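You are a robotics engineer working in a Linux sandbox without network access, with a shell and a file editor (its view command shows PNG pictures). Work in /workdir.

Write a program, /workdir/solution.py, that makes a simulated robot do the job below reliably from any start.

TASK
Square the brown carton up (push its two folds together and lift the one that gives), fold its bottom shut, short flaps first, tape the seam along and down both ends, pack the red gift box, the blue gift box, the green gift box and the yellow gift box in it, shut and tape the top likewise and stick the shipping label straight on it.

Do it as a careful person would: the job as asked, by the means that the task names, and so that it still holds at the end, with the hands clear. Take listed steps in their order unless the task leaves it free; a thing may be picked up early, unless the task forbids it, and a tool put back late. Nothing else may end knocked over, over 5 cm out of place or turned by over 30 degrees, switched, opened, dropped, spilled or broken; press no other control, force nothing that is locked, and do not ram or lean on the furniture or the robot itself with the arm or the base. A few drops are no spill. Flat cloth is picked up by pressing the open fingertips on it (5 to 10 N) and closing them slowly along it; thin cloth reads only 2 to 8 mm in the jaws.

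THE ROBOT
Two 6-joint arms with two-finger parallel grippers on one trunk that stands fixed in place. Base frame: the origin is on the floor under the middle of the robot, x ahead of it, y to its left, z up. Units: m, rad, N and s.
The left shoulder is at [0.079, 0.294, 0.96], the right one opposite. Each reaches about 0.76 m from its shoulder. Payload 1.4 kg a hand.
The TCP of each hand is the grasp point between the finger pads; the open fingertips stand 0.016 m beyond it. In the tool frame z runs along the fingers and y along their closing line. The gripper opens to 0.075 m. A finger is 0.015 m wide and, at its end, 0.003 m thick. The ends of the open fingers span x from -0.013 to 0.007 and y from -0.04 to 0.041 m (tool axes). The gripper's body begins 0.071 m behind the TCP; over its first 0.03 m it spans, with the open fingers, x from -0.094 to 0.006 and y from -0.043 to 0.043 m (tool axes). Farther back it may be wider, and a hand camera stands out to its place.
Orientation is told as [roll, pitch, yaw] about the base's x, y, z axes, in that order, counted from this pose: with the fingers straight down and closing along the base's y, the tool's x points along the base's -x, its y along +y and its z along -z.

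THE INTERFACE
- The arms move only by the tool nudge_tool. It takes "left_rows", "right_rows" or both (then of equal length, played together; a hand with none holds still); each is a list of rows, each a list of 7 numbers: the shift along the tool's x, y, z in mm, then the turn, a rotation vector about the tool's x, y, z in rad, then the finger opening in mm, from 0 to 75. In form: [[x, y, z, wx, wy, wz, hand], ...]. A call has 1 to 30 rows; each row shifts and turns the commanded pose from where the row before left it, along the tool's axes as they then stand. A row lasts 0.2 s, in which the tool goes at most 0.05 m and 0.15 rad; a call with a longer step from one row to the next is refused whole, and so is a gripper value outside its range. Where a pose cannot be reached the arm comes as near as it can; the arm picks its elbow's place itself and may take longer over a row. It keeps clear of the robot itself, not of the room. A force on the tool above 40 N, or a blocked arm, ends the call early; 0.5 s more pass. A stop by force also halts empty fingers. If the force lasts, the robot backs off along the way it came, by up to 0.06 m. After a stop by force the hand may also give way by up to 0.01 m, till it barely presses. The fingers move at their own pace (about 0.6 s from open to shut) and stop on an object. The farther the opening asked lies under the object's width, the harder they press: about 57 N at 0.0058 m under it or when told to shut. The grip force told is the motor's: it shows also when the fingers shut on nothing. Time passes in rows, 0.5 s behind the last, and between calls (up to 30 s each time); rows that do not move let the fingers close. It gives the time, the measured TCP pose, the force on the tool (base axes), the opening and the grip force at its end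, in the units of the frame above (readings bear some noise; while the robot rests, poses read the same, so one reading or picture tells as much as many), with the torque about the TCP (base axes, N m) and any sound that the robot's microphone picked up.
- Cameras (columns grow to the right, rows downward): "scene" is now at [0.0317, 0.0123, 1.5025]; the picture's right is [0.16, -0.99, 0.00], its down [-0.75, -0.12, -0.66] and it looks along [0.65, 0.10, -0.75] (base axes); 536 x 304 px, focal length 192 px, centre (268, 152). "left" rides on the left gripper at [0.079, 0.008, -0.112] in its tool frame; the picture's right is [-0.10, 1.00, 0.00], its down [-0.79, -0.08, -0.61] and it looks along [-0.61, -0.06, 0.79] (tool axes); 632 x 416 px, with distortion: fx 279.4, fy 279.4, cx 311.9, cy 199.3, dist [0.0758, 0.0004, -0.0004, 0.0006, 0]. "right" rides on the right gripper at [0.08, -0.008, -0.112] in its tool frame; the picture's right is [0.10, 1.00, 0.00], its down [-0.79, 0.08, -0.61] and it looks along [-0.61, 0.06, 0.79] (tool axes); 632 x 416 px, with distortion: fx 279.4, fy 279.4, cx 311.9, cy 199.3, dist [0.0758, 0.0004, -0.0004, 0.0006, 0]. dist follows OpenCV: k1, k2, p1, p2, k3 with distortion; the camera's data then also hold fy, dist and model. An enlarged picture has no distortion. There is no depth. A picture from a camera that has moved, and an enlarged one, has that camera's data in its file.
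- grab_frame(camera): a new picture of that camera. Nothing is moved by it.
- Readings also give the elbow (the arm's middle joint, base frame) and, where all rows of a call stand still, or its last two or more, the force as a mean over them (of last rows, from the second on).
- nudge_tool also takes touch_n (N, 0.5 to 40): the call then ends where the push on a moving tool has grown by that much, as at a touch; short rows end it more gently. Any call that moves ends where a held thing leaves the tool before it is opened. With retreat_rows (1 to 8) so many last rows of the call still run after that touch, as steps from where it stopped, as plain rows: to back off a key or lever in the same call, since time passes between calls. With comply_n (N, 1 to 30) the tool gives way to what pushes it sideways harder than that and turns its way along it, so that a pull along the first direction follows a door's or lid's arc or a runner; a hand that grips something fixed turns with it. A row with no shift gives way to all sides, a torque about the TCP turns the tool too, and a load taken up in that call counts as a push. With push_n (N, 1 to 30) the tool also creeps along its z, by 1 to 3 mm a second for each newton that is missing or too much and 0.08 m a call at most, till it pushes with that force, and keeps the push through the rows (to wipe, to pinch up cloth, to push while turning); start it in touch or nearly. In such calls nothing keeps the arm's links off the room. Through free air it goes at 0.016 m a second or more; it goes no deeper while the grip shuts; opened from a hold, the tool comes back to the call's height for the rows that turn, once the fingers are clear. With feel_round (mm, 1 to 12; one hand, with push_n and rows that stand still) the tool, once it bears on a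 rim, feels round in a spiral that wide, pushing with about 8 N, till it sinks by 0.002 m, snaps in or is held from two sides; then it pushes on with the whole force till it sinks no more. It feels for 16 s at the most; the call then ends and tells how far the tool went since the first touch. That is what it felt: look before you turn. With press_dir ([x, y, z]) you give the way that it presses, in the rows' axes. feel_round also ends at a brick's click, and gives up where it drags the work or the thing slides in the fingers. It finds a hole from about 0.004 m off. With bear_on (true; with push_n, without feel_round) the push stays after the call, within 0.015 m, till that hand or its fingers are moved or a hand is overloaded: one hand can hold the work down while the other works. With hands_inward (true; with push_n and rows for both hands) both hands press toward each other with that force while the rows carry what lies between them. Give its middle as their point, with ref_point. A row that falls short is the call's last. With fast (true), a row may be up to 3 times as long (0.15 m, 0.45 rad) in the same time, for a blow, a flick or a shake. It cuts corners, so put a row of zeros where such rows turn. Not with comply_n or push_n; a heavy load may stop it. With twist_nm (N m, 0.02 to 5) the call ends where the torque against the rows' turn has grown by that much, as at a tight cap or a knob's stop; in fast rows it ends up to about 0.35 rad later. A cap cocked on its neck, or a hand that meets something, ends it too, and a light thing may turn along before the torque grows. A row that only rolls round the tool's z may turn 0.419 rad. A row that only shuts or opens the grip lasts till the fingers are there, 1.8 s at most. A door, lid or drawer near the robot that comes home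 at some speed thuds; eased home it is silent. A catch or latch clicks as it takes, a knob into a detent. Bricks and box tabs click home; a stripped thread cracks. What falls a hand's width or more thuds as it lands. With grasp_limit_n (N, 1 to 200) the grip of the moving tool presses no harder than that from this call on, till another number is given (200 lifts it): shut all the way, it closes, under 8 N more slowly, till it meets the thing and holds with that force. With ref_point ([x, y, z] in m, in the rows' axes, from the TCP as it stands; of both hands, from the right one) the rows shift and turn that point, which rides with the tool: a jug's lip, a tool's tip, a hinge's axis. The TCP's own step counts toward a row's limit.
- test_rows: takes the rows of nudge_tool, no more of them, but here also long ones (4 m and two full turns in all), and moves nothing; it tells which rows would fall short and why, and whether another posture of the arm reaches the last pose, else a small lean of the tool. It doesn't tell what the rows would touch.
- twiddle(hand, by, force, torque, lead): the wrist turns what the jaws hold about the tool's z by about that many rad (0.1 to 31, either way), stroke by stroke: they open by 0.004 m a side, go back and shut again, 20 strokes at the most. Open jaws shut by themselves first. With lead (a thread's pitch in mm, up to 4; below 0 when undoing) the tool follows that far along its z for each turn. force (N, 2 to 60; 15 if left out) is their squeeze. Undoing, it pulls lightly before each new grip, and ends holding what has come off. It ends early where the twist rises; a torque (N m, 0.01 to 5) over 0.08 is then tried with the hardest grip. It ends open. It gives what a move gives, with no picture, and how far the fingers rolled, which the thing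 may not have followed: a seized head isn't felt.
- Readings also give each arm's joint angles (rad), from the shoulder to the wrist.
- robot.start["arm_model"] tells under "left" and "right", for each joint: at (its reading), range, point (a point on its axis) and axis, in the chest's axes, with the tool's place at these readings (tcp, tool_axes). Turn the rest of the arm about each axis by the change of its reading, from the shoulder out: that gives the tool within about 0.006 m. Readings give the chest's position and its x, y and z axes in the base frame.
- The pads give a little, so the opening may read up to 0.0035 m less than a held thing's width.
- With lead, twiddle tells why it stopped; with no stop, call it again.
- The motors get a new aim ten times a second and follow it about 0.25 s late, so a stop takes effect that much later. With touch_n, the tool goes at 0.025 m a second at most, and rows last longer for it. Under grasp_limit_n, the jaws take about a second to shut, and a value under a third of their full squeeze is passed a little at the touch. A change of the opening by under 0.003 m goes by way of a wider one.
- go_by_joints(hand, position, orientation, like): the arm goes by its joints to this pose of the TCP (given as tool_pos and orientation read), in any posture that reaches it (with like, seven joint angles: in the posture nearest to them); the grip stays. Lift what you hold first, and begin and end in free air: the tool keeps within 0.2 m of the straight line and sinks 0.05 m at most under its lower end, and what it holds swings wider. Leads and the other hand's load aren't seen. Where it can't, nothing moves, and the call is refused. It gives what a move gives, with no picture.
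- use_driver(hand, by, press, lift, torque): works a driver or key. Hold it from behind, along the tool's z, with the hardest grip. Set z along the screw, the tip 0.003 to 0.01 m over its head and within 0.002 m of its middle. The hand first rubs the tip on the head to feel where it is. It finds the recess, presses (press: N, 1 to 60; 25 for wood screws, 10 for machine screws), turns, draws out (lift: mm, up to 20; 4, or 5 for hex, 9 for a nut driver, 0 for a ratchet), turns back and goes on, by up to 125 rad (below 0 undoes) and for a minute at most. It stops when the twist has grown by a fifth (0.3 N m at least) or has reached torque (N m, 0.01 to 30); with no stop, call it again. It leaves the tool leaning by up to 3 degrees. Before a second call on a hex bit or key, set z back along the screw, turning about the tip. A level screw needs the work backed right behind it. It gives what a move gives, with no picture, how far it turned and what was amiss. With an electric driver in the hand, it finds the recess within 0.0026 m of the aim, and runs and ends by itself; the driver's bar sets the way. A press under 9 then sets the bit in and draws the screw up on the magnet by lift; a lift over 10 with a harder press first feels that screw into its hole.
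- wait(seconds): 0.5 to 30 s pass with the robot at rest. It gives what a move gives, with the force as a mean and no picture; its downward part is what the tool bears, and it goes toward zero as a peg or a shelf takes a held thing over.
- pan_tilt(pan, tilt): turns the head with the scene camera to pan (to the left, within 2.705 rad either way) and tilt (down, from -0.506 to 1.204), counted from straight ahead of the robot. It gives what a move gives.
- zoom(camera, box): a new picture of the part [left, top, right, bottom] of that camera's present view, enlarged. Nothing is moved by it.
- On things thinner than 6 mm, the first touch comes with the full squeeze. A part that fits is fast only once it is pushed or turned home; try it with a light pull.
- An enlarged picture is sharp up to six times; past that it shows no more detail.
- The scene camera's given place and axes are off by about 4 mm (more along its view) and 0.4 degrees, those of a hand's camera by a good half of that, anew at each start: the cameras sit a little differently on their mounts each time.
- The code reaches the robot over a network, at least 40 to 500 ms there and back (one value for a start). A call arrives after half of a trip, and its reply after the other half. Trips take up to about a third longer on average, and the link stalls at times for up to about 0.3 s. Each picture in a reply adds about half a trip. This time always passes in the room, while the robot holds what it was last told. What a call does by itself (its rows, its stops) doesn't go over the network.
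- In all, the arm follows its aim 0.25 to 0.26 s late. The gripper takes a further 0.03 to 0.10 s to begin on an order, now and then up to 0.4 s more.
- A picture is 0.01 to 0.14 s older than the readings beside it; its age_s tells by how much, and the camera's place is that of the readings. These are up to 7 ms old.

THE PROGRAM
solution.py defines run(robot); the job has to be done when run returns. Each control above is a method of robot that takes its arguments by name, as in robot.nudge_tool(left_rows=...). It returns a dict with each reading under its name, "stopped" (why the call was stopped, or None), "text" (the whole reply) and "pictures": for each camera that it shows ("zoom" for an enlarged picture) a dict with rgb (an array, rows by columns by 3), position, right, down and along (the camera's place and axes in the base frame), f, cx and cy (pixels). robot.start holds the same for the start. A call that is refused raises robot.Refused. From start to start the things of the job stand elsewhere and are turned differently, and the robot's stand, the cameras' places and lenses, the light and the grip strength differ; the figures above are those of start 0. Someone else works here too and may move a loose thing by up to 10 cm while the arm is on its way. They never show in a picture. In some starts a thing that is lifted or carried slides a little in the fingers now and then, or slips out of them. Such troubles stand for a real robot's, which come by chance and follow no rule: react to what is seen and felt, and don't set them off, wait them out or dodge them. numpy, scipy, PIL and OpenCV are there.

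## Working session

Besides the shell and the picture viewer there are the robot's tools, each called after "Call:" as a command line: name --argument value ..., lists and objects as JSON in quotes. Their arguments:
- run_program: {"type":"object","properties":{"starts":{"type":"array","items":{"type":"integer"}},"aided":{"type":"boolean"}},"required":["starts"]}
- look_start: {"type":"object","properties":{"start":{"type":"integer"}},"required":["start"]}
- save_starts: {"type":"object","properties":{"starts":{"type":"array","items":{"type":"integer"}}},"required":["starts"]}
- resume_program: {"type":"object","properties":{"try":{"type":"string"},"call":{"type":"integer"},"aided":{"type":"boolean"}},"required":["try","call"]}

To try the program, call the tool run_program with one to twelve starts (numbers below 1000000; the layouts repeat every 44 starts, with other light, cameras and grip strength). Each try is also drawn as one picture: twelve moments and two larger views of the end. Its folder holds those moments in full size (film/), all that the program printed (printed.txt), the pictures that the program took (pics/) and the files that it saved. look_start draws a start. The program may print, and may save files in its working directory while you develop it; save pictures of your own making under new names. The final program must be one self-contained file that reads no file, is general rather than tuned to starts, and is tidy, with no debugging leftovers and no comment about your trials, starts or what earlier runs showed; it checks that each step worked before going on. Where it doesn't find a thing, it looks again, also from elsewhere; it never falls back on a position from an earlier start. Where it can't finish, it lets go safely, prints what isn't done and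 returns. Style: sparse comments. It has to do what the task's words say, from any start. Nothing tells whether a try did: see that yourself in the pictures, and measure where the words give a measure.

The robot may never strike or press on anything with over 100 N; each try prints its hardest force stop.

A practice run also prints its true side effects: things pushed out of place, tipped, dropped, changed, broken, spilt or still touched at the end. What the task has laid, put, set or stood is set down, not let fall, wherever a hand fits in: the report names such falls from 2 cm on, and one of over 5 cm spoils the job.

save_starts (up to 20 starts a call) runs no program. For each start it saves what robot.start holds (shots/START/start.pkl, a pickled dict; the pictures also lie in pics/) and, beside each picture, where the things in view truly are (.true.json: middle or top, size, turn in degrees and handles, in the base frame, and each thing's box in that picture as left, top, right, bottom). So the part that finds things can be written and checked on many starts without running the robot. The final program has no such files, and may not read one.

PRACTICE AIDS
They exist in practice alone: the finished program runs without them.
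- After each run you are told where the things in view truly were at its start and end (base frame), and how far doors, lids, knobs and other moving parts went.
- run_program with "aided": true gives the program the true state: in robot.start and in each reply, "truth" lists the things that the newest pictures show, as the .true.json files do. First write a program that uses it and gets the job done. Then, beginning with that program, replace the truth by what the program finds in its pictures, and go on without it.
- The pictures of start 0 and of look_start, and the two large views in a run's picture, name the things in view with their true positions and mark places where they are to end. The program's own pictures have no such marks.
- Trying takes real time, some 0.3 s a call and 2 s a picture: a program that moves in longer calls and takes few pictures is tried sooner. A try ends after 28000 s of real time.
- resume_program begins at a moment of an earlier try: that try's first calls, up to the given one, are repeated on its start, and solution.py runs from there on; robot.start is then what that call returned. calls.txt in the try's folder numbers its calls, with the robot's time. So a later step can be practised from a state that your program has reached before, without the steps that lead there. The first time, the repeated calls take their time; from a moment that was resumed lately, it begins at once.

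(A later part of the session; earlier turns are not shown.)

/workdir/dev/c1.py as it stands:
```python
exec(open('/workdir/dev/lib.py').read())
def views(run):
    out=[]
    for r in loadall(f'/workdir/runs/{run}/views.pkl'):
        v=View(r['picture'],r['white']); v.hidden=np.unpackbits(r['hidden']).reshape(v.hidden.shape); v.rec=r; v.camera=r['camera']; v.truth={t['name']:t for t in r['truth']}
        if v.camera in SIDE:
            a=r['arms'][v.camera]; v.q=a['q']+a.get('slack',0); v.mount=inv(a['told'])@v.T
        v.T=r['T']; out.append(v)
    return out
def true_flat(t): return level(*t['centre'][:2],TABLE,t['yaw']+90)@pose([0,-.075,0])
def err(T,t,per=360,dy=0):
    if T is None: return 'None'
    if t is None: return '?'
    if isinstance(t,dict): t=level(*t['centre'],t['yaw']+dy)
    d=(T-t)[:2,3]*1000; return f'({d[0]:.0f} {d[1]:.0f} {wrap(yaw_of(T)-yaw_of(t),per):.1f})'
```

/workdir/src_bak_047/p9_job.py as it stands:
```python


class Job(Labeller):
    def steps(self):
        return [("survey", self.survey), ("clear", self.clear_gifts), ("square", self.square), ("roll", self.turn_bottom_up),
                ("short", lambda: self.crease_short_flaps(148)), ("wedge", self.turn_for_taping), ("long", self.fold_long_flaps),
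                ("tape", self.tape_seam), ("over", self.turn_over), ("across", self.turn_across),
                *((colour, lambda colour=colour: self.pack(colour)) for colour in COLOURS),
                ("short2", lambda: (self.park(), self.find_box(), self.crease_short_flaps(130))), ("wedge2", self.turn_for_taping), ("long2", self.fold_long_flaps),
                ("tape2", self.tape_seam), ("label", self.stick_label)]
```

```bash
cd /workdir; cat src/p7_fold.py
```

```text
# ---------------------------------------------------------------- folding

LYING, BOTTOM_UP, UPRIGHT = TABLE + vec(0.0785, 0.121, 0.0475)
LONG_FLAP = {"left": 1, "right": 3}
EDGE_HOLD = {"left": -0.03, "right": 0.082}
FLAP_PITCH = {"left": -4, "right": -22}


class Folder(Packer):
    def bring_flat(self):
        for slack in np.linspace(0.9, 1.9, 9):
            self.park()
            flat = self.find_flat()
            if within(flat, self.place, 0.012 * slack, 4 * slack):
                return
            shift, twist = (self.place - flat)[:2, 3], np.clip(-yaw_of(flat), -45, 45)

            def hand(side, s, up=0.0):
                frame = level(*(flat[:2, 3] + s * shift), TABLE + 0.011 + up, twist * (s ** 1.5 - 0.5))
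                spot = apply(frame, 0.095 * SIDE[side] * Y)
                return self.arms[side].eased(resting(spot, rot(X, -20 * SIDE[side]) @ rot(Y, np.interp(spot[0], (0.33, 0.55), (0, -35))) @ DOWN))

            self.hop(TABLE + 0.15, **both(lambda side: hand(side, 0, 0.025)), jaw=0)
            self.move(**both(lambda side: hand(side, 0)), speed=0.04, push=both(lambda side: -2 * Z))
            shares = np.linspace(0, 1, 3 + int(norm(shift) / 0.03 + abs(twist) / 15))[1:]
            self.rub(3, **both(lambda side: [shifted(hand(side, s), self.arms[side].miss * [1, 1, 0]) for s in shares]), speed=0.04)
            self.move(**both(lambda side: hand(side, 1, 0.03)), speed=0.06)
            self.flat = slid(flat, (*shift, twist))
        raise Trouble("the flat carton does not slide to the work place")

    def raise_fold(self, force):
        """The left hand stands against one fold; the right pushes the other toward it and lifts it."""
        F, R = self.flat, self.flat[:3, :3]
        stop = lambda y, z: F @ tip([0, y, z], rot(X, -35) @ DOWN)
        lifter = lambda y, z: F @ tip([0, y, z], rot(X, 30) @ DOWN)
        felt = lambda: [apply(inv(F), arm.end) for arm in (self.left, self.right)]

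        def lift(angles, speed):
            pushes = np.interp(angles, (7, 20, 40, 60, 80), (force, 0.74 * force, 9, 4, 0))
            self.move(left=self.left.goal, right=[lifter(fold + 0.148 * (1 - cos(a)), 0.001 + 0.135 * sin(a)) for a in angles], speed=speed,
                      push={"left": [R @ vec(0, -0.7 * f * cos(a), -12) for f, a in zip(pushes, angles)],
                            "right": [R @ rot(X, -a) @ vec(0, f, 1.5) for f, a in zip(pushes, angles)]})
            return norm(self.right.miss) < 0.035

        self.hop(TABLE + 0.15, left=stop(0.203, 0.025), right=lifter(-0.207, 0.025), jaw={"left": 0, "right": 11}, exact=True)
        self.move(left=stop(0.203, 0), right=lifter(-0.207, 0.002), speed=0.03, push=both(lambda side: -2 * Z), rest=1)
        (_, _, left_z), (_, _, right_z) = felt()
        self.move(left=[stop(0.2, left_z + 0.003), stop(0.186, left_z + 0.002)], right=[lifter(y, right_z) for y in (-0.203, -0.194)],
                  speed=0.02, push={"left": [0 * Y, R @ -Y], "right": [0 * Y, R @ Y]}, rest=1)
        self.move(left=stop(felt()[0][1], left_z), push={"left": R @ vec(0, -2, -12)})
        self.move(left=self.left.goal, right=[lifter(-0.194, right_z)] * 5, rest=2,
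                  push={"left": R @ vec(0, -4, -12), "right": [R @ vec(0, f, -1) for f in range(3, 8)]})
        fold = felt()[1][1]
        self.move(left=self.left.goal, right=[lifter(fold, right_z)] * 6,
                  push={"left": [R @ vec(0, -0.7 * f, -12) for f in np.linspace(9, force, 6)], "right": [R @ vec(0, f, -1) for f in np.linspace(9, force, 6)]})
        return norm(self.right.miss) < 0.025 and lift((7, 12, 20), 0.025) and lift((30, 40, 50, 60), 0.04) and lift((70, 80, 90), 0.05)

    def overbend(self):
        """Leans the walls over the other way, so that they spring back to square."""
        F, pivot = self.flat, vec(0, -0.037, 0.003)
        wall = lambda a, off=0.003: F @ tip(pivot + rot(X, -a) @ vec(0, -0.135, -off), rot(X, 30) @ DOWN)
        top = lambda a, up=0.0: F @ tip(pivot + vec(0, 0.06, 0.004 + up) + rot(X, -a) @ vec(0, -0.147, 0), rot(X, -35) @ DOWN)
        way_round = ((0.2, 0.025), (0.215, 0.06), (0.28, 0.11), (0.28, 0.19))
        self.move(left=[self.left.eased(F @ tip([0, y, z], rot(X, -35) @ DOWN), 0.03) for y, z in way_round])
        self.move(left=top(118, 0.045), right=[wall(a) for a in (100, 110, 116)])
        self.move(left=[top(118), top(125)], speed=0.04)
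        self.move(right=F @ tip([0, -0.14, 0.14], rot(X, 30) @ DOWN))
        self.move(left=[top(135), top(142)], speed=0.04, rest=20)
        self.move(left=[top(a) for a in (135, 125, 115, 105)] + [top(105, 0.04)], speed=0.06)

    def square(self):
        for force in (21, 24, 26, 19, 26):
            self.bring_flat()
            self.clear_gifts()
            if self.raise_fold(force):
                self.overbend()
                self.box = self.flat @ pose([0, 0.07, LYING - TABLE], axes(-X, Y))
                self.park()
                self.find_box()
                return
            self.move(**both(lambda side: shifted(self.arms[side].goal, vec(0, 0.01 * SIDE[side], 0.05))), speed=0.06)
        raise Trouble("the carton does not open")

    def roll(self, axis, yaw, leftmost=0.04):
        """Holds the carton by two walls, tips it forward by a quarter turn and sets it down with this axis at the given yaw."""
        B = self.box
        across = B[:3, axis] * np.sign(B[1, axis])
        start = level(*B[:3, 3], deg(np.arctan2(across[1], across[0])) - 90)
        corners = apply(inv(start), np.concatenate(self.carton()))
        end = level(self.place[0, 3], min(self.place[1, 3] + 0.05, leftmost), 0, yaw - 90)

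        def frame(angle, up):
            T = blend(start, end, angle / 90) @ pose(R=rot(Y, angle))
            return shifted(T, (TABLE + up - apply(T, corners)[:, 2].min()) * Z)

        def hand(side, style, angle, up=0.0, out=0.003):
            (lean, swing), s = style, SIDE[side]
            d = rot(Y, -swing - max(0, angle - sweep)) @ -Z
            return frame(angle, up) @ tip(s * (HALF[axis] + BOARD + out) * Y, axes(sin(lean) * d - cos(lean) * s * Y, d))

        def hands(angles, **where):
            return both(lambda s: [hand(s, styles[s][1], a, **where) for a in angles])

        def carry(angles, up, force, **options):
            self.move(**hands(angles, up=up), push=both(lambda s: [-force * SIDE[s] * frame(a, 0)[:3, 1] for a in angles]), **options)

        def ease(side, style):
            poses = [hand(side, style, a) for a in (30, 60, sweep)] + [hand(side, style, a, out=o) for a in (0, 90) for o in (0, 0.03)]
            free = room(np.concatenate([hand_balls(side, T, 55) for T in poses[3:]]), self.things())
            return min(0.2, self.arms[side].margin(*poses), 12 * free) - abs(style[0] - 35) / 150, style

        # Where the wrists cannot turn all the way, the carton turns the rest between the fingertips as it is set down.
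        for sweep in (90, 84, 78, 72, 66):
            styles = both(lambda s: max(ease(s, style) for style in itertools.product((28, 35, 40), range(30, 76, 5))))
            if min(styles.values())[0] > 0.05:
                break
        clear = lambda angle, up: both(lambda s: [self.arms[s].eased(T, 0.06) for u in up for T in hands([angle], up=u, out=0.04)[s]])
        self.swing(**clear(0, (0.09, 0) if self.left.goal[2, 3] > 1 else (0,)), jaw=55)
        self.move(**hands([0]), speed=0.04)
        carry([0], 0, 12, rest=2)
        carry(np.linspace(0, sweep, 10), 0.018, 12, speed=0.08, spin=22)
        carry([sweep], 0, 8, speed=0.03)
        carry([90], -0.004, 4, speed=0.03, rest=2)
        self.move(**hands([90]), rest=1)
        self.move(**clear(90, (0,)), speed=0.05)
        self.box = frame(90, 0) @ inv(start) @ B
        self.box[:3, :3] = end[:3, :3] @ np.round(end[:3, :3].T @ self.box[:3, :3])
        self.find_box()

    def turn_bottom_up(self):
        self.roll(0, 90)

    def turn_over(self):
        self.roll(1, 95)
        self.roll(1, 105, 0.08)
        self.box, self.upper, self.lower = self.box @ pose(R=rot(Y, 180)), OPEN, SHUT
        self.park()
        self.find_box()

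    def turn_box(self, goal):
        """Turns and slides the carton by a long flap. As that yields sideways, it is drawn along itself where possible."""
        for slack in (1, 1.5, 2, 2):
            start = self.box
            if within(start, goal, 0.012 * slack, 4 * slack):
                return
            hinge = pose([0, HALF[1] + BOARD / 2, HINGE[1]], rot(X, self.upper[LONG_FLAP["left"]]))
            hold, above = (hinge @ tip([0, 0, FLAP + up], rot(Y, -38) @ DOWN) for up in (-0.024, 0.03))
            ways = np.array([start[:3, 0], goal[:3, 0]])
            first, last = ways * np.linalg.lstsq(ways.T, (goal - start)[:3, 3:], rcond=0.3)[0]
            path = [blend(shifted(start, first), shifted(goal, -last), s) for s in np.linspace(0, 1, 9)] + [goal]
            self.hop((start @ above)[2, 3], right=start @ above, jaw=45, exact=True)
            self.confirm_box()
            self.move(right=start @ hold, speed=0.05, exact=True)
            self.grip("right", 0)
            self.move(right=[T @ hold for T in path], speed=0.06, spin=20, exact=True)
            self.box = goal
            self.grip("right", 45)
            self.move(right=goal @ above)
            self.park()
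            self.find_box()

    def turn_across(self):
        self.turn_box(level(np.clip(self.front + 0.06, 0.38, 0.41), 0.055, self.box[2, 3], 90))

    def turn_along(self):
        self.turn_box(level(0.382, -0.01, BOTTOM_UP, 17) if self.box[2, 3] > LYING else level(0.407, 0, UPRIGHT, 21))

    def crease_short_flaps(self, most):
        self.park()
        self.find_box()
        B = slid(self.box, (0, 0, -90))

        def hands(angles, off=0.006):
            return both(lambda s: [self.arms[s].eased(B @ tip(
                vec(0, SIDE[s] * 0.1118, HINGE[0]) + rot(X, SIDE[s] * a) @ vec(0, SIDE[s] * off, 0.055),
                axes(rot(X, -SIDE[s] * np.interp(a, (0, 60, 135), (50, 40, 20))) @ -Z, SIDE[s] * Y)), 0.03) for a in angles])

        self.swing(**hands([0], 0.06), jaw=0)
        self.confirm_box()
        self.move(**hands([0], 0.02), speed=0.08)
        self.move(**hands([0, 15, 30, 45]), speed=0.04)
        self.move(**hands(np.linspace(60, most, 7)), speed=0.05, rest=40)
        self.move(**hands([125, 100, 75, 55]), speed=0.08)
        self.move(**both(lambda s: self.arms[s].eased(shifted(self.arms[s].goal, vec(0, 0.08 * SIDE[s], 0.06)))))
        self.upper = np.maximum(self.upper, (78, -90, 78, -90))
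        self.park()
        self.find_box()

    def on_flap(self, side, inward, up, tilt=45, along=0.0):
        s = SIDE[side]
        return self.arms[side].eased(self.box @ tip([along, s * (0.0767 - inward), HINGE[1] + up], rot(X, -s * tilt) @ rot(Y, FLAP_PITCH[side]) @ DOWN))

    def beside_flap(self, side):
        return self.on_flap(side, -0.04, 0.1, 60, EDGE_HOLD[side])

    def on_edge(self, side, angle, up=0.0):
        return self.on_flap(side, FLAP * sin(angle) + 0.014, FLAP * cos(angle) + up, 60, EDGE_HOLD[side])

    def fold_long_flap(self, side, end, rest=0):
        """Leads a long flap over by pressing on its edge, which also keeps the carton from sliding."""
        def push(angle):
            down = min(9.0, 4 / max(sin(angle), 0.01))
            return self.box[:3, :3] @ vec(0, -SIDE[side] * (4 - down * sin(angle)) / cos(angle), -down)

        arm, start = self.arms[side], self.upper[LONG_FLAP[side]]
        if not arm.push.any():
            self.move(**{side: self.on_edge(side, start, 0.018)})
            self.move(**{side: self.on_edge(side, start)}, speed=0.03, push={side: push(start) * Z})
        angles = np.linspace(start, end, 2 + int(abs(end - start) / 10))[1:]
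        self.move(**{side: [self.on_edge(side, a) for a in angles]}, speed=0.03, push={side: [push(a) for a in angles]}, rest=rest)
        if not -0.02 < arm.miss[2] < 0.017:
            raise Trouble("a long flap does not fold")
        self.bend(side, end)

    def bend(self, side, angle):
        self.upper = np.where(np.arange(4) == LONG_FLAP[side], angle, self.upper)

    def crease_long_flap(self, side):
        self.fold_long_flap(side, 87, rest=20)
        self.move(**{side: [self.on_edge(side, 65), self.on_edge(side, 45, 0.015)]}, speed=0.08)
        self.bend(side, 48)

    def start_long_flap(self):
        """The left fingers lie across both short flaps and keep them down until the right long flap is over them."""
        R = rot(Z, np.clip(23 - yaw_of(self.box), 0, 10)) @ rot(Y, -38) @ rot(Z, 180) @ DOWN
        bar = lambda y, up: self.box @ tip([0.056, y, HINGE[0] - 0.012 + up], R)
        self.swing(left=bar(0.02, 0.115), right=self.beside_flap("right"), jaw=0, exact=True)
        self.confirm_box()
        self.move(left=[bar(0.02, 0.035), bar(0.032, 0)], speed=0.04, exact=True)
        self.fold_long_flap("right", 42)
        self.move(left=[bar(0.026, 0.035), bar(0.026, 0.115)], speed=0.06)
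        self.swing(left=[self.on_flap("left", -0.04, 0.11, 10), self.beside_flap("left")])

    def straddle(self, up):
        return self.left.eased(self.box @ resting([-0.005, 0, HINGE[1] + 0.002 + up], rot(Z, -45) @ rot(Y, -50) @ DOWN))

    def hold_shut(self):
        """Presses both long flaps down with the open left fingers, which stay there."""
        self.swing(left=self.straddle(0.07), jaw=75)
        self.move(left=self.straddle(0), speed=0.04, push={"left": -10 * Z}, rest=2)

    def shut_again(self):
        """Long flaps that no tape holds yet spring up when they are let go."""
        view = self.eyes.zoom(np.concatenate(self.carton()), 0.08)
        self.upper = max(SHUT, SPRUNG, key=lambda upper: fit_on_table(view, {"card": carton_parts(upper, self.lower)}, self.box, (30, 16, 8, 4))[1])
        self.find_box()
        if self.upper.min() < 90:
            self.fold_long_flaps()
        else:
            self.hold_shut()

    def fold_long_flaps(self):
        if self.upper[LONG_FLAP["right"]] < 35:
            self.start_long_flap()
        else:
            self.swing(**both(self.beside_flap), jaw=0)
        self.crease_long_flap("right")
        self.move(right=self.on_flap("right", 0.04, 0.06, along=0.055), speed=0.08)
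        self.move(right=[self.on_flap("right", *at, along=0.055) for at in ((0.037, 0.03), (0.043, 0.005))], speed=0.04, push={"right": [-2 * Z, -7 * Z]})
        self.upper = np.maximum(self.upper, (90, -90, 90, 90))
        self.find_box(hands_free=False)
        self.crease_long_flap("left")
        self.hold_shut()
        self.swing(right=[self.on_flap("right", 0, 0.06), self.on_flap("right", -0.1, 0.06)])
        self.upper = SHUT
        self.park("right")
        if not self.find_box(hands_free=False) or abs(self.left.miss[2]) > 0.012:
            raise Trouble("the flaps do not lie flat")
```

```bash
cd /workdir; cat src/p8_tape.py src/p8z_label.py src/p9_job.py
```

```text
# ---------------------------------------------------------------- taping

GRASP = vec(-0.04, -0.018, 0)
END = HALF[0] + BOARD
ROLLER_RADIUS = 0.0125
SAG = 0.006


class Taper(Folder):
    def hold_gun(self, hold):
        self.hold = hold
        self.right.bear(3.8, apply(inv(hold), 0.015 * X), apply(inv(hold), ROLLER))

    def holds_gun(self):
        return self.right.jaw < 15 < self.right.width < 32

    def need_gun(self):
        if not self.holds_gun():
            raise Trouble("the tape gun has slipped out of the fingers")

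    def take_gun(self):
        arm, holds = self.right, [tip(GRASP - 0.02 * Z, rot(Y, -lean) @ DOWN) for lean in (22, 27, 17, 32, 12, 7, 38, 2, 45, 52)]
        doubted = None
        for _ in range(6):
            self.find_gun()
            if not self.gun_out and apart(self.gun, self.home)[0] > 0.03:
                self.home = self.gun
            hold = max(holds, key=lambda H: min(0.04, arm.margin(*(shifted(T @ H, up * Z) for T in (self.gun, self.home) for up in (0, 0.115)))))
            self.hop(TABLE + 0.12, right=shifted(self.gun @ hold, 0.08 * Z), jaw=60, exact=True, grasp_limit_n=200)
            seen, share = fit_on_table(self.eyes.look("right"), GUN, self.gun, (24, 14, 7, 3))
            if share > 0.66 and apart(seen, self.gun)[0] < 0.02:
                self.gun = seen
            elif doubted is None or apart(doubted, self.gun)[0] > 0.01:
                doubted = self.gun
                self.park("right")
                continue
            self.move(right=shifted(self.gun @ hold, 0.045 * Z), speed=0.05, exact=True)
            self.move(right=self.gun @ hold, speed=0.05, exact=True)
            self.settle("right")
            self.grip("right", 0)
            self.gun_out = True
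            if self.holds_gun():
                self.hold_gun(hold)
                self.move(right=shifted(self.gun @ hold, 0.1 * Z), speed=0.06)
            if self.holds_gun():
                return
            arm.bear()
            self.grip("right", 60)
            self.park("right")
        raise Trouble("the tape gun does not come up")

    def gun_aloft(self):
        return shifted(self.home @ self.hold, vec(0.42, -0.38, TABLE + 0.26) - self.home[:3, 3])

    def put_gun_back(self):
        for _ in range(3):
            if not self.holds_gun():
                self.take_gun()
            hand = self.home @ self.hold
            if self.right.goal[2, 3] > TABLE + 0.16:
                self.swing(right=self.gun_aloft(), speed=0.15)
            self.swing(right=shifted(hand, 0.1 * Z), speed=0.15)
            if self.holds_gun():
                self.move(right=shifted(hand, 0.015 * Z), speed=0.06, exact=True)
                self.move(right=hand, speed=0.02)
            self.right.bear()
            self.move(right=self.right.goal, exact=True)
            self.open_slowly("right", (26, 32, 40, 50, 60))
            self.move(right=shifted(hand, 0.08 * Z), speed=0.06)
            self.park("right")
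            self.gun = self.home
            self.find_gun()
            if within(self.gun, self.home, 0.028, 18):
                self.gun_out = False
                return
        raise Trouble("the tape gun does not lie in its place")

    def see_gun(self):
        """Takes from one picture how the gun sits in the hand and where the carton stands."""
        self.need_gun()
        T = self.right.at @ inv(self.hold)
        view = self.eyes.zoom(np.concatenate([*apply(T, GUN_BLOCKS), *self.carton()]), 0.015)
        view.hidden |= cv2.dilate(view.cover(apply(T, GUN_BLOCKS)), None, iterations=8)
        found = carton_in(view, self.box, self.upper, self.lower)
        if found is not None:
            self.box = found[0]
        view.hidden = view.blank()
        view.hide(arm_balls("left", self.left.at, self.left.width))
        seen = held_gun_in(view, T, GRASP)
        if seen is not None:
            self.hold_gun(inv(seen) @ self.right.at)

    def seam(self):
        """The middle of the shut flaps, with x toward the robot."""
        return level(*apply(self.box, (HINGE[1] + BOARD / 2) * Z), yaw_of(self.box) + 180)

    def roller(self):
        return apply(inv(self.seam()), self.right.end)

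    def gun_pose(self, u, w, pitch, skew=0):
        return self.seam() @ pose([u, 0, w] + self.felt, rot(Z, skew) @ axes(Y, vec(-cos(pitch), 0, -sin(pitch)))) @ pose(-ROLLER)

    def gun_fits(self, gun):
        hand = gun @ self.hold
        return (self.right.margin(hand) > 0.08 and room(arm_balls("right", hand, 22)[:-15], TRUNK + [RIGHT_SHOULDER]) > 0.01
                and room(apply(gun, np.linspace(HANDLE[:4], HANDLE[4:], 5).reshape(-1, 3)), TRUNK) > 0.012)

    def gun_at(self, u, w, pitch):
        """The hand's pose that puts the roller so far along the seam and so high, with the pitch as near as the arm allows."""
        changes = sorted(itertools.product(range(-20, 21, 2), range(-6, 7, 2)), key=lambda c: c[0] ** 2 + 1.3 * c[1] ** 2)
        guns = (self.gun_pose(u, w, pitch + more, skew) for more, skew in changes)
        return next(filter(self.gun_fits, guns), self.gun_pose(u, w, pitch)) @ self.hold

    def run_roller(self, slope, press, stations):
        """Presses the roller along a face of the carton, mending its way at each station, until the tape is heard to part."""
        arm, R = self.right, self.seam()[:3, :3]
        along, _, out = rot(Y, slope).T
        for u, w, pitch in stations:
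            self.need_gun()
            if "snap" in self.heard:
                return
            arm.goal = arm.at
            self.move(right=self.gun_at(u + ROLLER_RADIUS * out[0], w + ROLLER_RADIUS * out[2], pitch), speed=0.02, spin=12, rest=1,
                      push={"right": R @ (self.drag[0] * along + self.drag[1] * Y - press * out)})
            miss = arm.miss @ R
            self.drag = np.clip(self.drag - vec(50 * miss @ along, 35 * miss[1]), -2.5, 2.5)
            self.felt = np.clip(self.felt + 0.7 * (miss @ out) * out, [-0.025, 0, -0.012], [0.025, 0, 0.012])

    def need_tape(self, rips):
        """Tape that has taken hold is heard to rip off its roll."""
        heard, self.heard = self.heard, ""
        if "snap" in heard or heard.count("rip") < rips:
            raise Trouble("the tape has parted early" if "snap" in heard else "the tape does not take hold")

    def fly_roller(self, *stations):
        self.right.goal, self.drag = self.right.at, np.zeros(2)
        self.move(right=[self.right.goal] + [self.gun_at(*station) for station in stations], speed=0.04, spin=20, exact=True)

    def bear_down(self, force, along=0.0):
        self.move(left=self.left.goal, push={"left": self.seam()[:3, :3] @ vec(along, 0, -force)})

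    def inch(self, step):
        """A small step up or down a wall that keeps the roller in line."""
        arm = self.right
        self.need_gun()
        arm.goal = shifted(arm.goal, -0.4 * self.roller()[1] * self.seam()[:3, 1])
        self.move(right=shifted(arm.goal, step * Z), speed=abs(step) / 0.6, push={"right": arm.push})

    def press_tail(self, end, pitch):
        """Presses the roller on an end wall and inches it down until tape is heard to pay out near the wall's middle."""
        arm, out = self.right, end * self.seam()[:3, 0]
        arm.goal, self.felt = arm.at, SAG * Z
        on_wall = self.gun_at(end * (END + ROLLER_RADIUS), -0.024, pitch)
        self.move(right=[on_wall, on_wall], speed=0.02, rest=1, push={"right": [-1.5 * out, -5 * out]})
        for _ in range(20):
            w, known = self.roller()[2], len(self.heard)
            if w > 0.006:
                raise Trouble("the roller has slipped over the carton's edge")
            if w < -0.046 or arm.miss[2] > 0.018 or "snap" in self.heard:
                break
            self.inch(-0.003)
            if "rip" in self.heard[:known] and "rip" in self.heard[known:] and (w + self.roller()[2]) / 2 < -0.027:
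                break
        self.felt = vec(self.roller()[0] - end * (END + ROLLER_RADIUS), 0, 0)
        return self.roller()[2]

    def tape_far_end(self):
        self.fly_roller((-0.15, 0.02, 62), (-0.14, -0.022, 76))
        self.bear_down(14, -3)
        self.heard = ""
        lowest = self.press_tail(-1, 80)
        self.heard = ""
        for _ in range(10):
            if self.roller()[2] < min(lowest + 0.027, -0.01):
                self.inch(0.007)
        self.need_tape(1)
        on_wall, self.felt = self.right.at, vec(self.felt[0], 0, SAG)
        self.fly_roller((-0.128, 0.008, 75), (-0.13, 0.025, 70))
        self.bear_down(10)
        self.see_gun()
        self.felt[0] = np.clip(apply(inv(self.seam()) @ on_wall, self.right.push_at)[0] + END + ROLLER_RADIUS - 0.006, -0.008, 0.008)

    def tape_top(self):
        stations = lambda *places: [(u, 0, np.interp(u, (-0.1, 0, 0.1), (64, 48, 40))) for u in places]
        behind = lambda up, out=0.0: self.left.eased(self.box @ resting([0.06, 0.01 + out, HINGE[1] + 0.002 + up], rot(X, -40) @ axes(-Z, Y)))
        self.fly_roller((-0.097, 0.025, 64))
        self.run_roller(0, 6.5, stations(-0.097, -0.085))
        self.need_tape(0)
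        self.move(left=[self.straddle(0.01), shifted(self.straddle(0.03), vec(-0.02, 0.02, 0))], speed=0.05)
        self.swing(left=[shifted(self.straddle(0.04), vec(-0.05, 0.14, 0)), behind(0.04, 0.13)], jaw=40)
        self.see_gun()
        self.felt[0] = 0
        self.run_roller(0, 6.5, stations(*np.linspace(-0.068, 0.04, 7)))
        self.need_tape(2)
        self.move(left=behind(0.02))
        self.move(left=behind(0), push={"left": -8 * Z}, speed=0.04)
        self.see_gun()
        self.run_roller(0, 6.5, stations(0.058, 0.075, 0.09, 0.103))

    def tape_near_end(self):
        self.fly_roller((0.11, 0.02, 38), (0.135, 0.012, 38), (0.135, -0.012, 38))
        self.need_tape(1)
        self.bear_down(13, 2.3)
        lowest = self.press_tail(1, 38)
        self.run_roller(90, 5.5, [(END, lowest + 0.003, pitch) for pitch in range(42, 67, 4)])
        self.bear_down(12)
        self.fly_roller((0.15, -0.04, 52), (0.15, 0.04, 42))
        if "snap" not in self.heard or "rip" not in self.heard:
            raise Trouble("the tape is not pressed on and cut at the near end")

    def tape_seam(self):
        self.felt = SAG * Z
        if not self.left.push.any():
            self.shut_again()
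        for _ in range(3):
            if not self.holds_gun():
                self.take_gun()
                self.swing(right=self.gun_aloft(), speed=0.15)
        self.need_gun()
        self.swing(right=self.gun_at(-0.15, 0.04, 55), speed=0.15, exact=True)
        self.see_gun()
        self.tape_far_end()
        self.tape_top()
        self.tape_near_end()
        self.move(left=shifted(self.left.goal, 0.04 * Z), speed=0.05)
        self.park("left")
        self.move(right=self.gun_at(0, 0.08, 40))

    def lift_gun_off(self):
        """Takes the gun off the carton from wherever it is. Rising, it draws the tape over its blade."""
        u, v, w = self.roller()
        if abs(v) < 0.08 and w < 0.07:
            self.felt, pitch = np.zeros(3), np.interp(u, (-0.12, 0, 0.12), (72, 52, 42))
            u += 0.015 * np.sign(u) * (w < 0.005)
            self.fly_roller((u, w + 0.01, pitch), (u, 0.04, pitch), (u, 0.09, 45))


# ---------------------------------------------------------------- the label

def pinch(T, tilt, back=0.0, up=0.0):
    return T @ tip(PINCH + [-back, 0, up], rot(Y, tilt) @ axes(X, -Y))


class Labeller(Taper):
    def room_at_label(self, tilt, blocks):
        return min(room(arm_balls("right", pinch(self.label, tilt, back, 0.008), 40), blocks) for back in (0, 0.04))

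    def push_aside(self, distance):
        pusher = lambda y, up=0.0: self.box @ tip([0, y - HALF[1] - 0.008, up], rot(X, 30) @ DOWN)
        self.hop(TABLE + 0.15, right=[pusher(-0.02, 0.07), pusher(-0.02)], jaw=0)
        self.move(right=pusher(distance), speed=0.03, push={"right": 3 * self.box[:3, 1]})
        self.move(right=pusher(distance - 0.02, 0.02), speed=0.05)
        self.box = self.box @ pose(distance * Y)
        self.park()
        self.find_box()

    def take_label(self):
        def ease(tilt):
            margin = self.right.margin(pinch(T, tilt), pinch(T, tilt, 0.04))
            return min(self.room_at_label(tilt, [*self.carton(), *apply(self.gun, GUN_BLOCKS)]) - 0.012, margin / 10 - 0.01, 0)

        self.find_label()
        for _ in range(2):
            if (free := self.room_at_label(18, self.carton())) < 0.008:
                self.push_aside(0.03 - free)
        T = self.label
        tilt = max((18, 22, 14, 26, 30), key=ease)
        self.hop(TABLE + 0.21, right=pinch(T, tilt, 0.04, 0.01), jaw=40, exact=True, grasp_limit_n=200)
        self.move(right=pinch(T, tilt, 0, 0.005), speed=0.03, exact=True)
        self.settle("right", tolerance=0.004)
        self.grip("right", 0)
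        self.move(right=[pinch(T, tilt, 0.03, 0.02), pinch(T, tilt + 2, 0.05, 0.09)], speed=0.03)

    def label_place(self):
        return self.box @ pose([0, -0.027, HINGE[1] + BOARD / 2])

    def dab(self, x, y, up=0.0):
        return self.label_place() @ resting([x, y, up], rot(X, -35) @ axes(-Z, Y))

    def bring_label(self):
        """Brings the label over the carton. Gives the place to aim at, which makes up for how it sits in the fingers."""
        for _ in range(4):
            if not self.label_out:
                self.park()
                self.find_box()
                self.take_label()
                self.label_out = True
            self.hop(TABLE + 0.2, right=pinch(self.label_place(), 22, -0.015, 0.085), speed=0.12, exact=True)
            self.confirm_box()
            meant = level(*self.right.end, yaw_of(self.box)) @ pose(-PINCH)
            seen = held_label_in(self.eyes.zoom(meant[:3, 3] - 0.03 * Z, 0.09), meant)
            if seen is not None:
                return self.label_place() @ inv(seen) @ meant
            self.label_out = False
        raise Trouble("the label does not come off its feeder")

    def lay_label(self):
        T = self.bring_label()
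        self.move(right=[pinch(T, 22, -0.015, up) for up in (0.08, 0.052)], speed=0.03)
        self.move(right=[pinch(T, 27, -0.007, 0.033), pinch(T, 32, -0.003, 0.016)], speed=0.02, exact=True)
        self.hop(TABLE + 0.2, left=self.dab(0.028, 0, 0.02), jaw=35)
        self.move(left=self.dab(0.028, 0), speed=0.03, push={"left": -5 * Z}, rest=2)
        self.grip("right", 12)
        self.label_out = False
        self.move(right=pinch(T, 32, 0.03, 0.02), speed=0.015)
        self.move(right=pinch(T, 40, 0.04, 0.08))
        self.park("right")
        self.move(left=self.dab(0.028, 0, 0.015), speed=0.04)

    def press_label(self):
        self.hop(TABLE + 0.115, left=self.dab(0.028, 0, 0.015), jaw=35)
        for x, y in itertools.product((0.028, -0.028), (0, -0.026, 0.026)):
            self.move(left=[self.dab(x, y, up) for up in (0.015, 0, 0, 0.015)], speed=0.04, push={"left": [0 * Z, -5 * Z, -7 * Z, 0 * Z]})
        self.park("left")
        self.find_box()
        place = self.label_place()
        seen = label_in(self.eyes.zoom(place[:3, 3], 0.1), place[2, 3])
        if seen is None or not within(seen, place, 0.03, 6):
            raise Trouble("the label does not lie straight on the carton")


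# ---------------------------------------------------------------- the job

class Job(Labeller):
    def steps(self):
        def closing(end, bend):
            return [(f"fold the {end}'s short flaps", lambda: self.crease_short_flaps(bend)),
                    (f"turn the {end}'s seam toward the robot", self.turn_along),
                    (f"fold the {end}'s long flaps", self.fold_long_flaps),
                    (f"tape the {end}", self.tape_seam),
                    (f"put the tape gun back after the {end}", self.put_gun_back)]

        return [("find the things", self.survey), ("make room", self.clear_gifts), ("square the carton", self.square),
                ("stand it bottom up", self.turn_bottom_up), *closing("bottom", 148),
                ("turn the carton over", self.turn_over), ("turn it across", self.turn_across),
                *((f"pack the {colour} gift box", lambda colour=colour: self.pack(colour)) for colour in COLOURS),
                *closing("top", 130), ("lay the label on", self.lay_label), ("press the label down", self.press_label)]

    def withdraw(self):
        """Sets down what the hands hold, other than the label, and takes them out of the way."""
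        if self.holds_gun():
            self.lift_gun_off()
        free = [s for s, busy in zip(SIDE, (self.holds_gift(), self.holds_gun() or self.label_out)) if not busy]
        for s in free:
            arm = self.arms[s]
            arm.bear()
            arm.goal = arm.at
            self.move(**{s: arm.goal}, jaw=np.clip(arm.width + 15, 15, 75), rest=2, grasp_limit_n=200)
        low = [s for s in free if self.arms[s].goal[2, 3] < TABLE + 0.28]
        if low:
            self.move(**{s: self.arms[s].eased(shifted(self.arms[s].goal @ pose(-0.03 * Z), 0.03 * Z)) for s in low}, speed=0.05)
        if free:
            self.park(*free)
        if self.holds_gift():
            self.hop(self.travel_height(), left=raised(self.picked_at, CARRY), speed=0.12)
            self.left.bear()
            self.put(self.picked_at, 75)
        if self.holds_gun():
            self.put_gun_back()
        self.park(*SIDE)

    def attempt(self, name, step, tries=4):
        for again in range(tries):
            try:
                if again:
                    self.withdraw()
                    if self.box is not None:
                        self.find_box()
                step()
                return True
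            except (Trouble, self.robot.Refused) as trouble:
                print(f"Could not {name}: {trouble}.")
        return False


def run(robot):
    job = Job(robot)
    steps = job.steps()
    while steps and job.attempt(*steps[0]):
        steps.pop(0)
    if steps:
        job.attempt("let go", job.withdraw, 1)
        print("Not done:", "; ".join(name for name, _ in steps))
    else:
        print("The carton is packed, taped and labelled.")
```

```bash
cd /workdir; cat dev/sim.sh; cat dev/sim2.py | head -150; cat dev/debug.py; cat dev/x7.py; cat dev/mk.sh
```

```text
cd /workdir; export OMP_NUM_THREADS=1; echo "$@" | xargs -n $(( ($#+1)/2 )) -P2 python3 dev/sim.py 2>&1 | sort -n -s | cut -c1-${W:-330}
J.see_gun=lambda s:(True,True)
def _tg(s): s.busy='gun'; return Job.take_gun(s)
J.take_gun=_tg
def _pg(s): Job.put_gun_back(s); s.busy=None
J.put_gun_back=_pg
_send=J.send
def _s2(s,rows,**o):
    r=s.robot; c=caller()
    if s.right.weight>1 and 'right' in rows:
        L=arm_balls('left',s.left.goal,s.left.width)
        for T in s.right.trace[::2]:
            g=T@inv(s.hold); B=apply(g,GUN_BLOCKS); P=np.concatenate([B.reshape(-1,3),B.mean(1)])
            chk={'Gtrunk':room(P,TRUNK)-.005,'Gleft':room(L,B)-.01,'Gtable':P[:,2].min()-TABLE+.003,'Gfit':room(P,s.fittings()[3:])-.005,'Gself':room(arm_balls('right',T,22)[-15:],B)-.01}
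            if not c.startswith(('run_r','fly','inch','press_t')): chk['Gbox']=room(P,s.carton())-.01
            for k,v in chk.items():
                if v<0 and v<r.bad.get((c,k),9): r.bad[c,k]=v
    s.heard+=' rip'*bool(c.startswith('run_r') or c.startswith('inch') and (s.roller()[2]<-.04 or s.roller()[2]>-.02))+' snap'*bool(c.startswith('run_r') and (s.right.goal@inv(s.hold))[2,0]<-sin(52) and s.right.goal[0,3]<.3)
    return _send(s,rows,**o)
J.send=_s2
J.spy=lambda *a:None
J.holds_gun=lambda s:s.right.jaw<15 and s.busy=='gun'


# ================================================================ development only
import pickle, os, inspect, copy, time as _time
np.set_printoptions(precision=4, suppress=True, linewidth=170)
def note(*a):
    with open('notes.txt', 'a') as f: print(*a, file=f)
def dump(name, o):
    with open(name, 'ab') as f: pickle.dump(o, f)
def fm(v, k=1000): return '(' + ' '.join(f'{x * k:.0f}' for x in v) + ')'
def caller():
    skip = {'hop', 'open_slowly', 'rub', 'carry', 'lift', 'send', 'move', 'swing', 'settle', 'grip', 'caller', 'call', '_send', '_view', 'look', 'zoom', 'view', '<lambda>', '<dictcomp>', 'both'}
    f = inspect.currentframe()
    while f.f_code.co_name in skip: f = f.f_back
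    return f'{f.f_code.co_name}:{f.f_lineno}'
def true_box(truth):
    T = {t['name'].replace('brown carton', '').strip(): t for t in truth}
    W = dict(left=vec(-.1118, 0, 0), right=vec(.1118, 0, 0), front=vec(0, .0767, 0), back=vec(0, -.0767, 0))
    P, Q = [], []
    for n, w in W.items():
        k = '' if n == 'front' else n + ' wall'
        if k in T: P.append(w); Q.append(T[k]['centre'])
        for e, s in (('top', 1), ('bottom', -1)):
            if f'{n} {e} flap' in T: P.append(w + s * Z * (.042 if w[0] else .0455)); Q.append(T[f'{n} {e} flap']['pivot'])
    if len(P) < 3: return None
    P, Q = np.array(P), np.array(Q)
    if np.linalg.svd(P - P.mean(0))[1][1] < .01: return None
    R = Rotation.align_vectors(Q - Q.mean(0), P - P.mean(0))[0].as_matrix()
    return pose(Q.mean(0) - R @ P.mean(0), R)
def brief(truth):
    B = true_box(truth); T = {t['name'].replace('brown carton ', ''): t for t in truth}
    o = '' if B is None else f'B{fm(B[:3, 3])} y{wrap(yaw_of(B) - 30, 180) + 30 if abs(B[2, 0]) < .7 else wrap(deg(np.arctan2(B[1, 2], B[0, 2])), 180):.0f} t{deg(np.arccos(np.clip(B[2, 2], -1, 1))):.0f}'
    w = [T[k]['now'] for k in ('left wall', 'right wall') if k in T]
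    if w: o += f' w{w[0]:.0f}'
    for e in ('bottom', 'top'):
        a = [T.get(f'{n} {e} flap') for n in ('left', 'right', 'front', 'back')]
        if any(t and abs(t['now']) > 2 for t in a): o += f' {e[0]}[' + ' '.join(f"{t['now']:.0f}" if t else '-' for t in a) + ']'
    return o
class Spy:
    def __init__(s, robot):
        s._r = robot; s.start = robot.start; s.Refused = robot.Refused; s.last = robot.start; s.calls = 0; s.time = robot.start.get('time', 0)
    def __getattr__(s, n):
        def call(**k):
            r = getattr(s._r, n)(**k); s.calls += 1; s.last = r; s.time = r.get('time', s.time)
            for l in r['text'].split('\n') if n in ('nudge_tool', 'wait') else ():
                if l and not l.startswith(('time', 'left_', 'right_', 'chest', 'head', 'left joints allow', 'right joints allow', 'stops so far', 'heard')): note('   >', l[:200])
            return r
        return call
    truth = property(lambda s: {t['name']: t for t in s.last.get('truth', [])})
SPY = None
def spy(robot):
    global SPY
    SPY = Spy(robot); return SPY
class _P(pickle.Pickler):
    def persistent_id(s, o):
        if o is SPY: return 'SPY'
        if isinstance(o, type) and globals().get(o.__name__) is o and o.__name__ != 'Rotation': return o.__name__
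class _U(pickle.Unpickler):
    def persistent_load(s, n): return globals()[n]
def save_state(job, k):
    r = SPY.wait(seconds=0.5)
    with open(f"state_{r['time']:.2f}_{r['left_tool_pos'][0]:.3f}.pkl", 'wb') as f: _P(f).dump((k, SPY.calls, job))
def load_state(start):
    import glob
    f = sorted(glob.glob(f"/workdir/runs/*/state_*.pkl"), key=lambda f: (round(abs(float(f[:-4].split('_')[-2]) - start['time']) + 50 * abs(float(f[:-4].split('_')[-1]) - start['left_tool_pos'][0]), 2), -os.path.getmtime(f)))[0]
    k, SPY.calls, job = _U(open(f, 'rb')).load(); note('resumed', f, start['time'])
    return k, job
def run(robot, upto=99):
    robot = spy(robot)
    first, job = load_state(robot.start) if robot.start['time'] > 1 else (0, Job(robot))
    first = FIRST or first
    for k, (name, step) in list(enumerate(job.steps()))[first:UPTO]:
        if k > first: save_state(job, k)
        note(f'== {k} {name} @{SPY.calls} {SPY.time:.0f}s')
        def noted():
            try: step()
            except Exception as e:
                import traceback
                note('FAILED', name, repr(e), ' '.join(f'{f.name}:{f.lineno}' for f in traceback.extract_tb(e.__traceback__)[1:])); job.eyes.zoom(vec(.43, 0, .8), .25); raise
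        if not job.attempt(name, noted, TRIES): job.attempt("let go", job.withdraw, 1); print('GAVE UP at', k); return
    if UPTO > first: save_state(job, min(UPTO, len(job.steps())))
    note(f'== end @{SPY.calls} {SPY.time:.0f}s'); after(job)
TRIES = 3
UPTO, FIRST = 99, 0
def after(job): pass
def _patch():
    send, view = Body.send, Eyes.view
    def _send(self, rows, **o):
        ok = send(self, rows, **o); out = []
        for s in rows:
            a = self.arms[s]
            out.append(f"{s[0]}{fm(a.end)} e{fm(a.end - apply(a.goal, a.push_at))} F{fm(a.force, 1)} w{a.width:.0f}")
        t = SPY.last.get('truth', []); c = caller()
        if self.right.weight > 3 and 'right' in rows and ('roller' in c or c.startswith(('inch', 'press_t'))):
            G = inv(self.seam()) @ self.right.at @ inv(self.hold); g, s = true_gun(t), true_seam(t)
            out = [f"{fm(apply(G, ROLLER))} p{deg(np.arctan2(-G[2, 0], -G[0, 0])):.0f} d{fm(self.drag, 10)} T" + (fm(apply(inv(s) @ g, ROLLER)) if g is not None and s is not None else '')]
        if c.startswith('stow') and (B := true_box(t)) is not None:
            F = level(*B[:2, 3], .763, wrap(yaw_of(B) + 90, 180) - 90)
            out += [k['name'][0] + fm(apply(inv(F), k['centre'])) + f"t{k['tilt']}" for k in t if k['name'].endswith('gift box') and not k['name'].startswith('goal') and norm((k['centre'] - B[:3, 3])[:2]) < .13]
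        h = [l[7:] for l in SPY.last['text'].split('\n') if l.startswith('heard')]
        note(f' #{SPY.calls} {c}', ' '.join(out), brief(t), *h)
        dump('moves.pkl', dict(call=SPY.calls, time=SPY.time, by=caller(), arms={s: dict(a.__dict__) for s, a in self.arms.items()}, truth=SPY.last.get('truth', []), rows=rows))
        return ok
    def _view(self, picture, camera):
        v = view(self, picture, camera)
        dump('views.pkl', dict(call=SPY.calls, by=caller(), camera=camera, picture=picture, white=self.white[camera], T=v.T, hidden=np.packbits(v.hidden), arms={s: dict(a.__dict__) for s, a in self.body.arms.items()}, truth=SPY.last.get('truth', [])))
        return v
    Body.send, Eyes.view = _send, _view
_patch()
def after(job): job.eyes.look('left')
_fb=Bench.find_box
def fb(s,*a,**k):
    ok=_fb(s,*a,**k); T=true_box(SPY.last.get('truth',[]))
    note('   box',ok,fm(s.box[:3,3]),f'{yaw_of(s.box):.0f} c{s.corner:.0f}',fm(s.upper,1) if ok else '','|',brief(SPY.last.get('truth',[]))); return ok
Bench.find_box=fb
_f=Bench.find
def ff(s,name,*a,**k):
    T=_f(s,name,*a,**k)
    if isinstance(T,np.ndarray): note('   found',name,fm(T[:3,3]),f'{yaw_of(T):.0f}')
    return T
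Bench.find=ff
def true_gun(truth):
    g={t['name']:t for t in truth}.get('red tape gun')
    if g:
        c=np.array(g['centre']); z=vec(sin(g['yaw'])*sin(g['tilt']),-cos(g['yaw'])*sin(g['tilt']),cos(g['tilt']))
        d=c-g['handles'][0]; up=deg(np.arcsin(d[2]/norm(d)))-10.8*sin(g['tilt']); x=vec(cos(g['yaw'])*cos(up),sin(g['yaw'])*cos(up),sin(up))
        side=unit(np.cross(x,Z)); k=np.clip(cos(g['tilt'])/cos(up),-1,1)
        return pose(c,axes(side*np.sqrt(1-k*k)+np.cross(side,x)*k,x))
def true_seam(truth):
    B=true_box(truth)
    return None if B is None else level(*B[:2,3],B[2,3]+.04725,wrap(yaw_of(B)-30,180)+210)
_sg=Taper.see_gun
def sg(s):
    _sg(s); s.eyes.look('right'); note('   hold',fm(apply(s.hold,FINGERTIP)),f'{deg(np.arctan2(s.hold[0,2],-s.hold[2,2])):.0f}')
Taper.see_gun=sg
_pl=Labeller.press_label
def pl(job):
    try: _pl(job)
    finally:
        job.eyes.look(); l=SPY.truth.get('shipping label'); S=true_seam(SPY.last.get('truth',[]))
        if l and S is not None: note('  ## label',fm(apply(inv(S),l['centre'])),'yaw',round(wrap(l['yaw']+90-yaw_of(S),180)),l['tilt'],l['foot_top_z'])
Labeller.press_label=pl
_take = Arm.take
def _take2(s, r): _take(s, r); s.force = np.array(r[s.side + "_wrist_force"])
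Arm.take = _take2
def after(job): pass
#!/bin/bash
# mk.sh extra files...: builds solution.py
cd /workdir; cat src/p*.py dev/debug.py "$@" > solution.py
```

```bash
cd /workdir; time W=900 bash dev/sim.sh 19 2>&1 | tail -20
```

```text
19 [ 0.42 -0.07]  []rbg 541s 200c cpu6 g: the left hand cannot reach its work ['<lambda>:17', 'pack:175', 'pick:34', 'pick:58', 'hop:218', 'swing:210'] 
real	0m6.235s
user	0m6.146s
sys	0m0.062s
```

```bash
cd /workdir; cat dev/sim.py
```

```text
# kinematic dry run with belief = truth: reach, clearances
exec(open('/workdir/dev/c1.py').read())
import inspect,time,traceback
def caller():
    f=inspect.currentframe().f_back
    while f.f_code.co_name in ('send','move','swing','settle','grip','nudge_tool','hop','rub','carry','<lambda>','_s2'): f=f.f_back
    return f'{f.f_code.co_name}:{f.f_lineno}'
note=lambda *a:None
class R:
    def __init__(s,n):
        s.start=pickle.load(open(f'/workdir/shots/{n}/start.pkl','rb')); s.s=dict(s.start,stopped=None,text=''); s.t=0; s.bad={}; s.n=0
class J(Job):
    def send(s,rows,**o):
        r=s.robot; r.t+=.2*len(next(iter(rows.values())))+.8; r.n+=1; c=caller()
        def bad(k,v):
            if v<r.bad.get((c,k),9): r.bad[c,k]=v
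        for i in range(0,max(len(a.trace) for a in s.arms.values()),2):
            T={h:(a.trace[min(i,len(a.trace)-1)] if a.trace else a.goal) for h,a in s.arms.items()}
            S={h:arm_balls(h,T[h],s.arms[h].width) for h in SIDE}
            if (g:=gap(S['left'],S['right']))<.012: bad('arms',g)
            for h in rows:
                if (m:=s.arms[h].margin(T[h]))<.02: bad(h[0]+'margin',m)
                if (m:=getattr(s,'wall',.5)-max(S[h][:,1]+S[h][:,3]))<0: bad('wall',m)
                if (m:=min(S[h][:,2]-S[h][:,3])-TABLE)<-.004 and not c.startswith(("raise","lift","overb")): bad("table",m)
                if s.label is not None:
                    for nm,b in list(zip(('gun','gun','gun','feeder','leaflet'),s.fittings()))+[(k,apply(G,GIFT_BLOCK)) for k,G in s.gifts.items() if k!=s.busy]:
                        if (m:=room(S[h],[b]))<.003 and nm!=s.busy: bad(h[0]+nm,m)
                    if s.box is not None and c.split(':')[0] in ('park','pick','pack_one','take_gun','put_gun_back','take_label') and (m:=room(S[h],s.carton()))<.004: bad(h[0]+'box',m)
        for a in s.arms.values():
            a.trace=[]; a.told=a.command=a.goal; a.q=a.joints(a.goal); a.width=max(a.jaw,(55 if a.side=='left' and s.busy in COLOURS else 22 if s.busy=='gun' and a.side=='right' else 0))
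        return True
    busy=None
    def holds_gift(s): return s.left.jaw==0
    def pick(s,c,f): s.busy=c; s.robot.log+=c[0]; return Job.pick(s,c,f)
    def pull(s,c):
        s.busy=c; ok=Job.pull(s,c); s.robot.log+=c[0].upper()*ok; return ok
    def bring_flat(s): s.busy=None; Job.bring_flat(s)
    def find(s,name,finder,colour,z,size,last=None): return last
    def find_box(s,hands_free=True): s.seen_flaps=s.upper; return True
    def survey(s):
        t=s.t; s.park(); s.flat=true_flat(t['brown carton']) if 'brown carton' in t else level(.51,-.09,TABLE,0)
        l=t.get('shipping label',dict(centre=[.696,-.305,.815],yaw=-81)); s.label=level(*l['centre'],l['yaw']+90)
        g=t.get('red tape gun',dict(centre=[.48,-.48,.769],yaw=10)); s.gun=s.home=level(*g['centre'],g['yaw'])
        s.gifts={c:level(*t[c+' gift box']['centre'],t[c+' gift box']['yaw']+90) for c in COLOURS}
        d=max(max(T[0,3] for T in s.gifts.values())+.05,s.flat[0,3]+.14,s.label[0,3]-.03)
        s.leaflet=[apply(pose([d,.1,TABLE],rot(Y,25)),block((0,-.26,0),(.05,.26,.3)))]
        s.front=d-.44; s.wall=float(np.clip(max(max(T[1,3] for T in s.gifts.values())+.12,s.gun[1,3]+.95),.49,.64)); s.front,s.wall={11:(.14,.69),3:(.347,.528),16:(.251,.63),13:(.193,.486),1:(.292,.534)}.get(n,(s.front,s.wall)); s.eyes.look=lambda *a:None; s.choose_place()
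J.confirm_box=lambda s:None
gift_in=lambda *a,**k:None
fit_on_table=lambda v,m,T,r:(T,1)
held_label_in=lambda v,T:T
label_in=lambda v,z=0:j.label_place()
Eyes.zoom=lambda *a:None
_row=Arm.row
def row(s,T,p,relax=False): s.trace=s.trace+[T]; return _row(s,T,p,relax)
Arm.row=row; Arm.trace=[]
if os.path.exists('/workdir/dev/sim2.py'): exec(open('/workdir/dev/sim2.py').read())
skip=os.environ.get('SKIP','').split()
for n in map(int,sys.argv[1:]):
    r=R(n); r.log=''; j=J(r); j.t=truth0(n); t0=time.time(); e=''
    for name,(_,step) in zip('survey clear square roll short turn long tape back over across r b g y short2 turn2 long2 tape2 back2 label press'.split(),j.steps()):
        if name=='clear' and name in skip: j.gifts={c:level(x,y,.756,a) for c,(x,y,a) in zip(COLOURS,((.5,.43,0),(.5,.31,0),(.385,.43,0),(.385,.31,0)))}; continue
        try: step()
        except Trouble as x: e=f'{name}: {x} {[f"{f.name}:{f.lineno}" for f in traceback.extract_tb(x.__traceback__)[1:-1]]}'; break
        if name==os.environ.get("STOP"): r.log+=" "+str([c for c in j.gifts if not j.ready(c,j.gifts[c])]); break
        if name=='clear': r.log+=' '+str([c for c in j.gifts if not j.ready(c,j.gifts[c])])
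    print(n,j.place[:2,3],r.log,f'{r.t:.0f}s {r.n}c cpu{time.time()-t0:.0f}',e,' '.join(f'{c}/{k}{v*1000:.0f}' for (c,k),v in r.bad.items()),flush=True)
```

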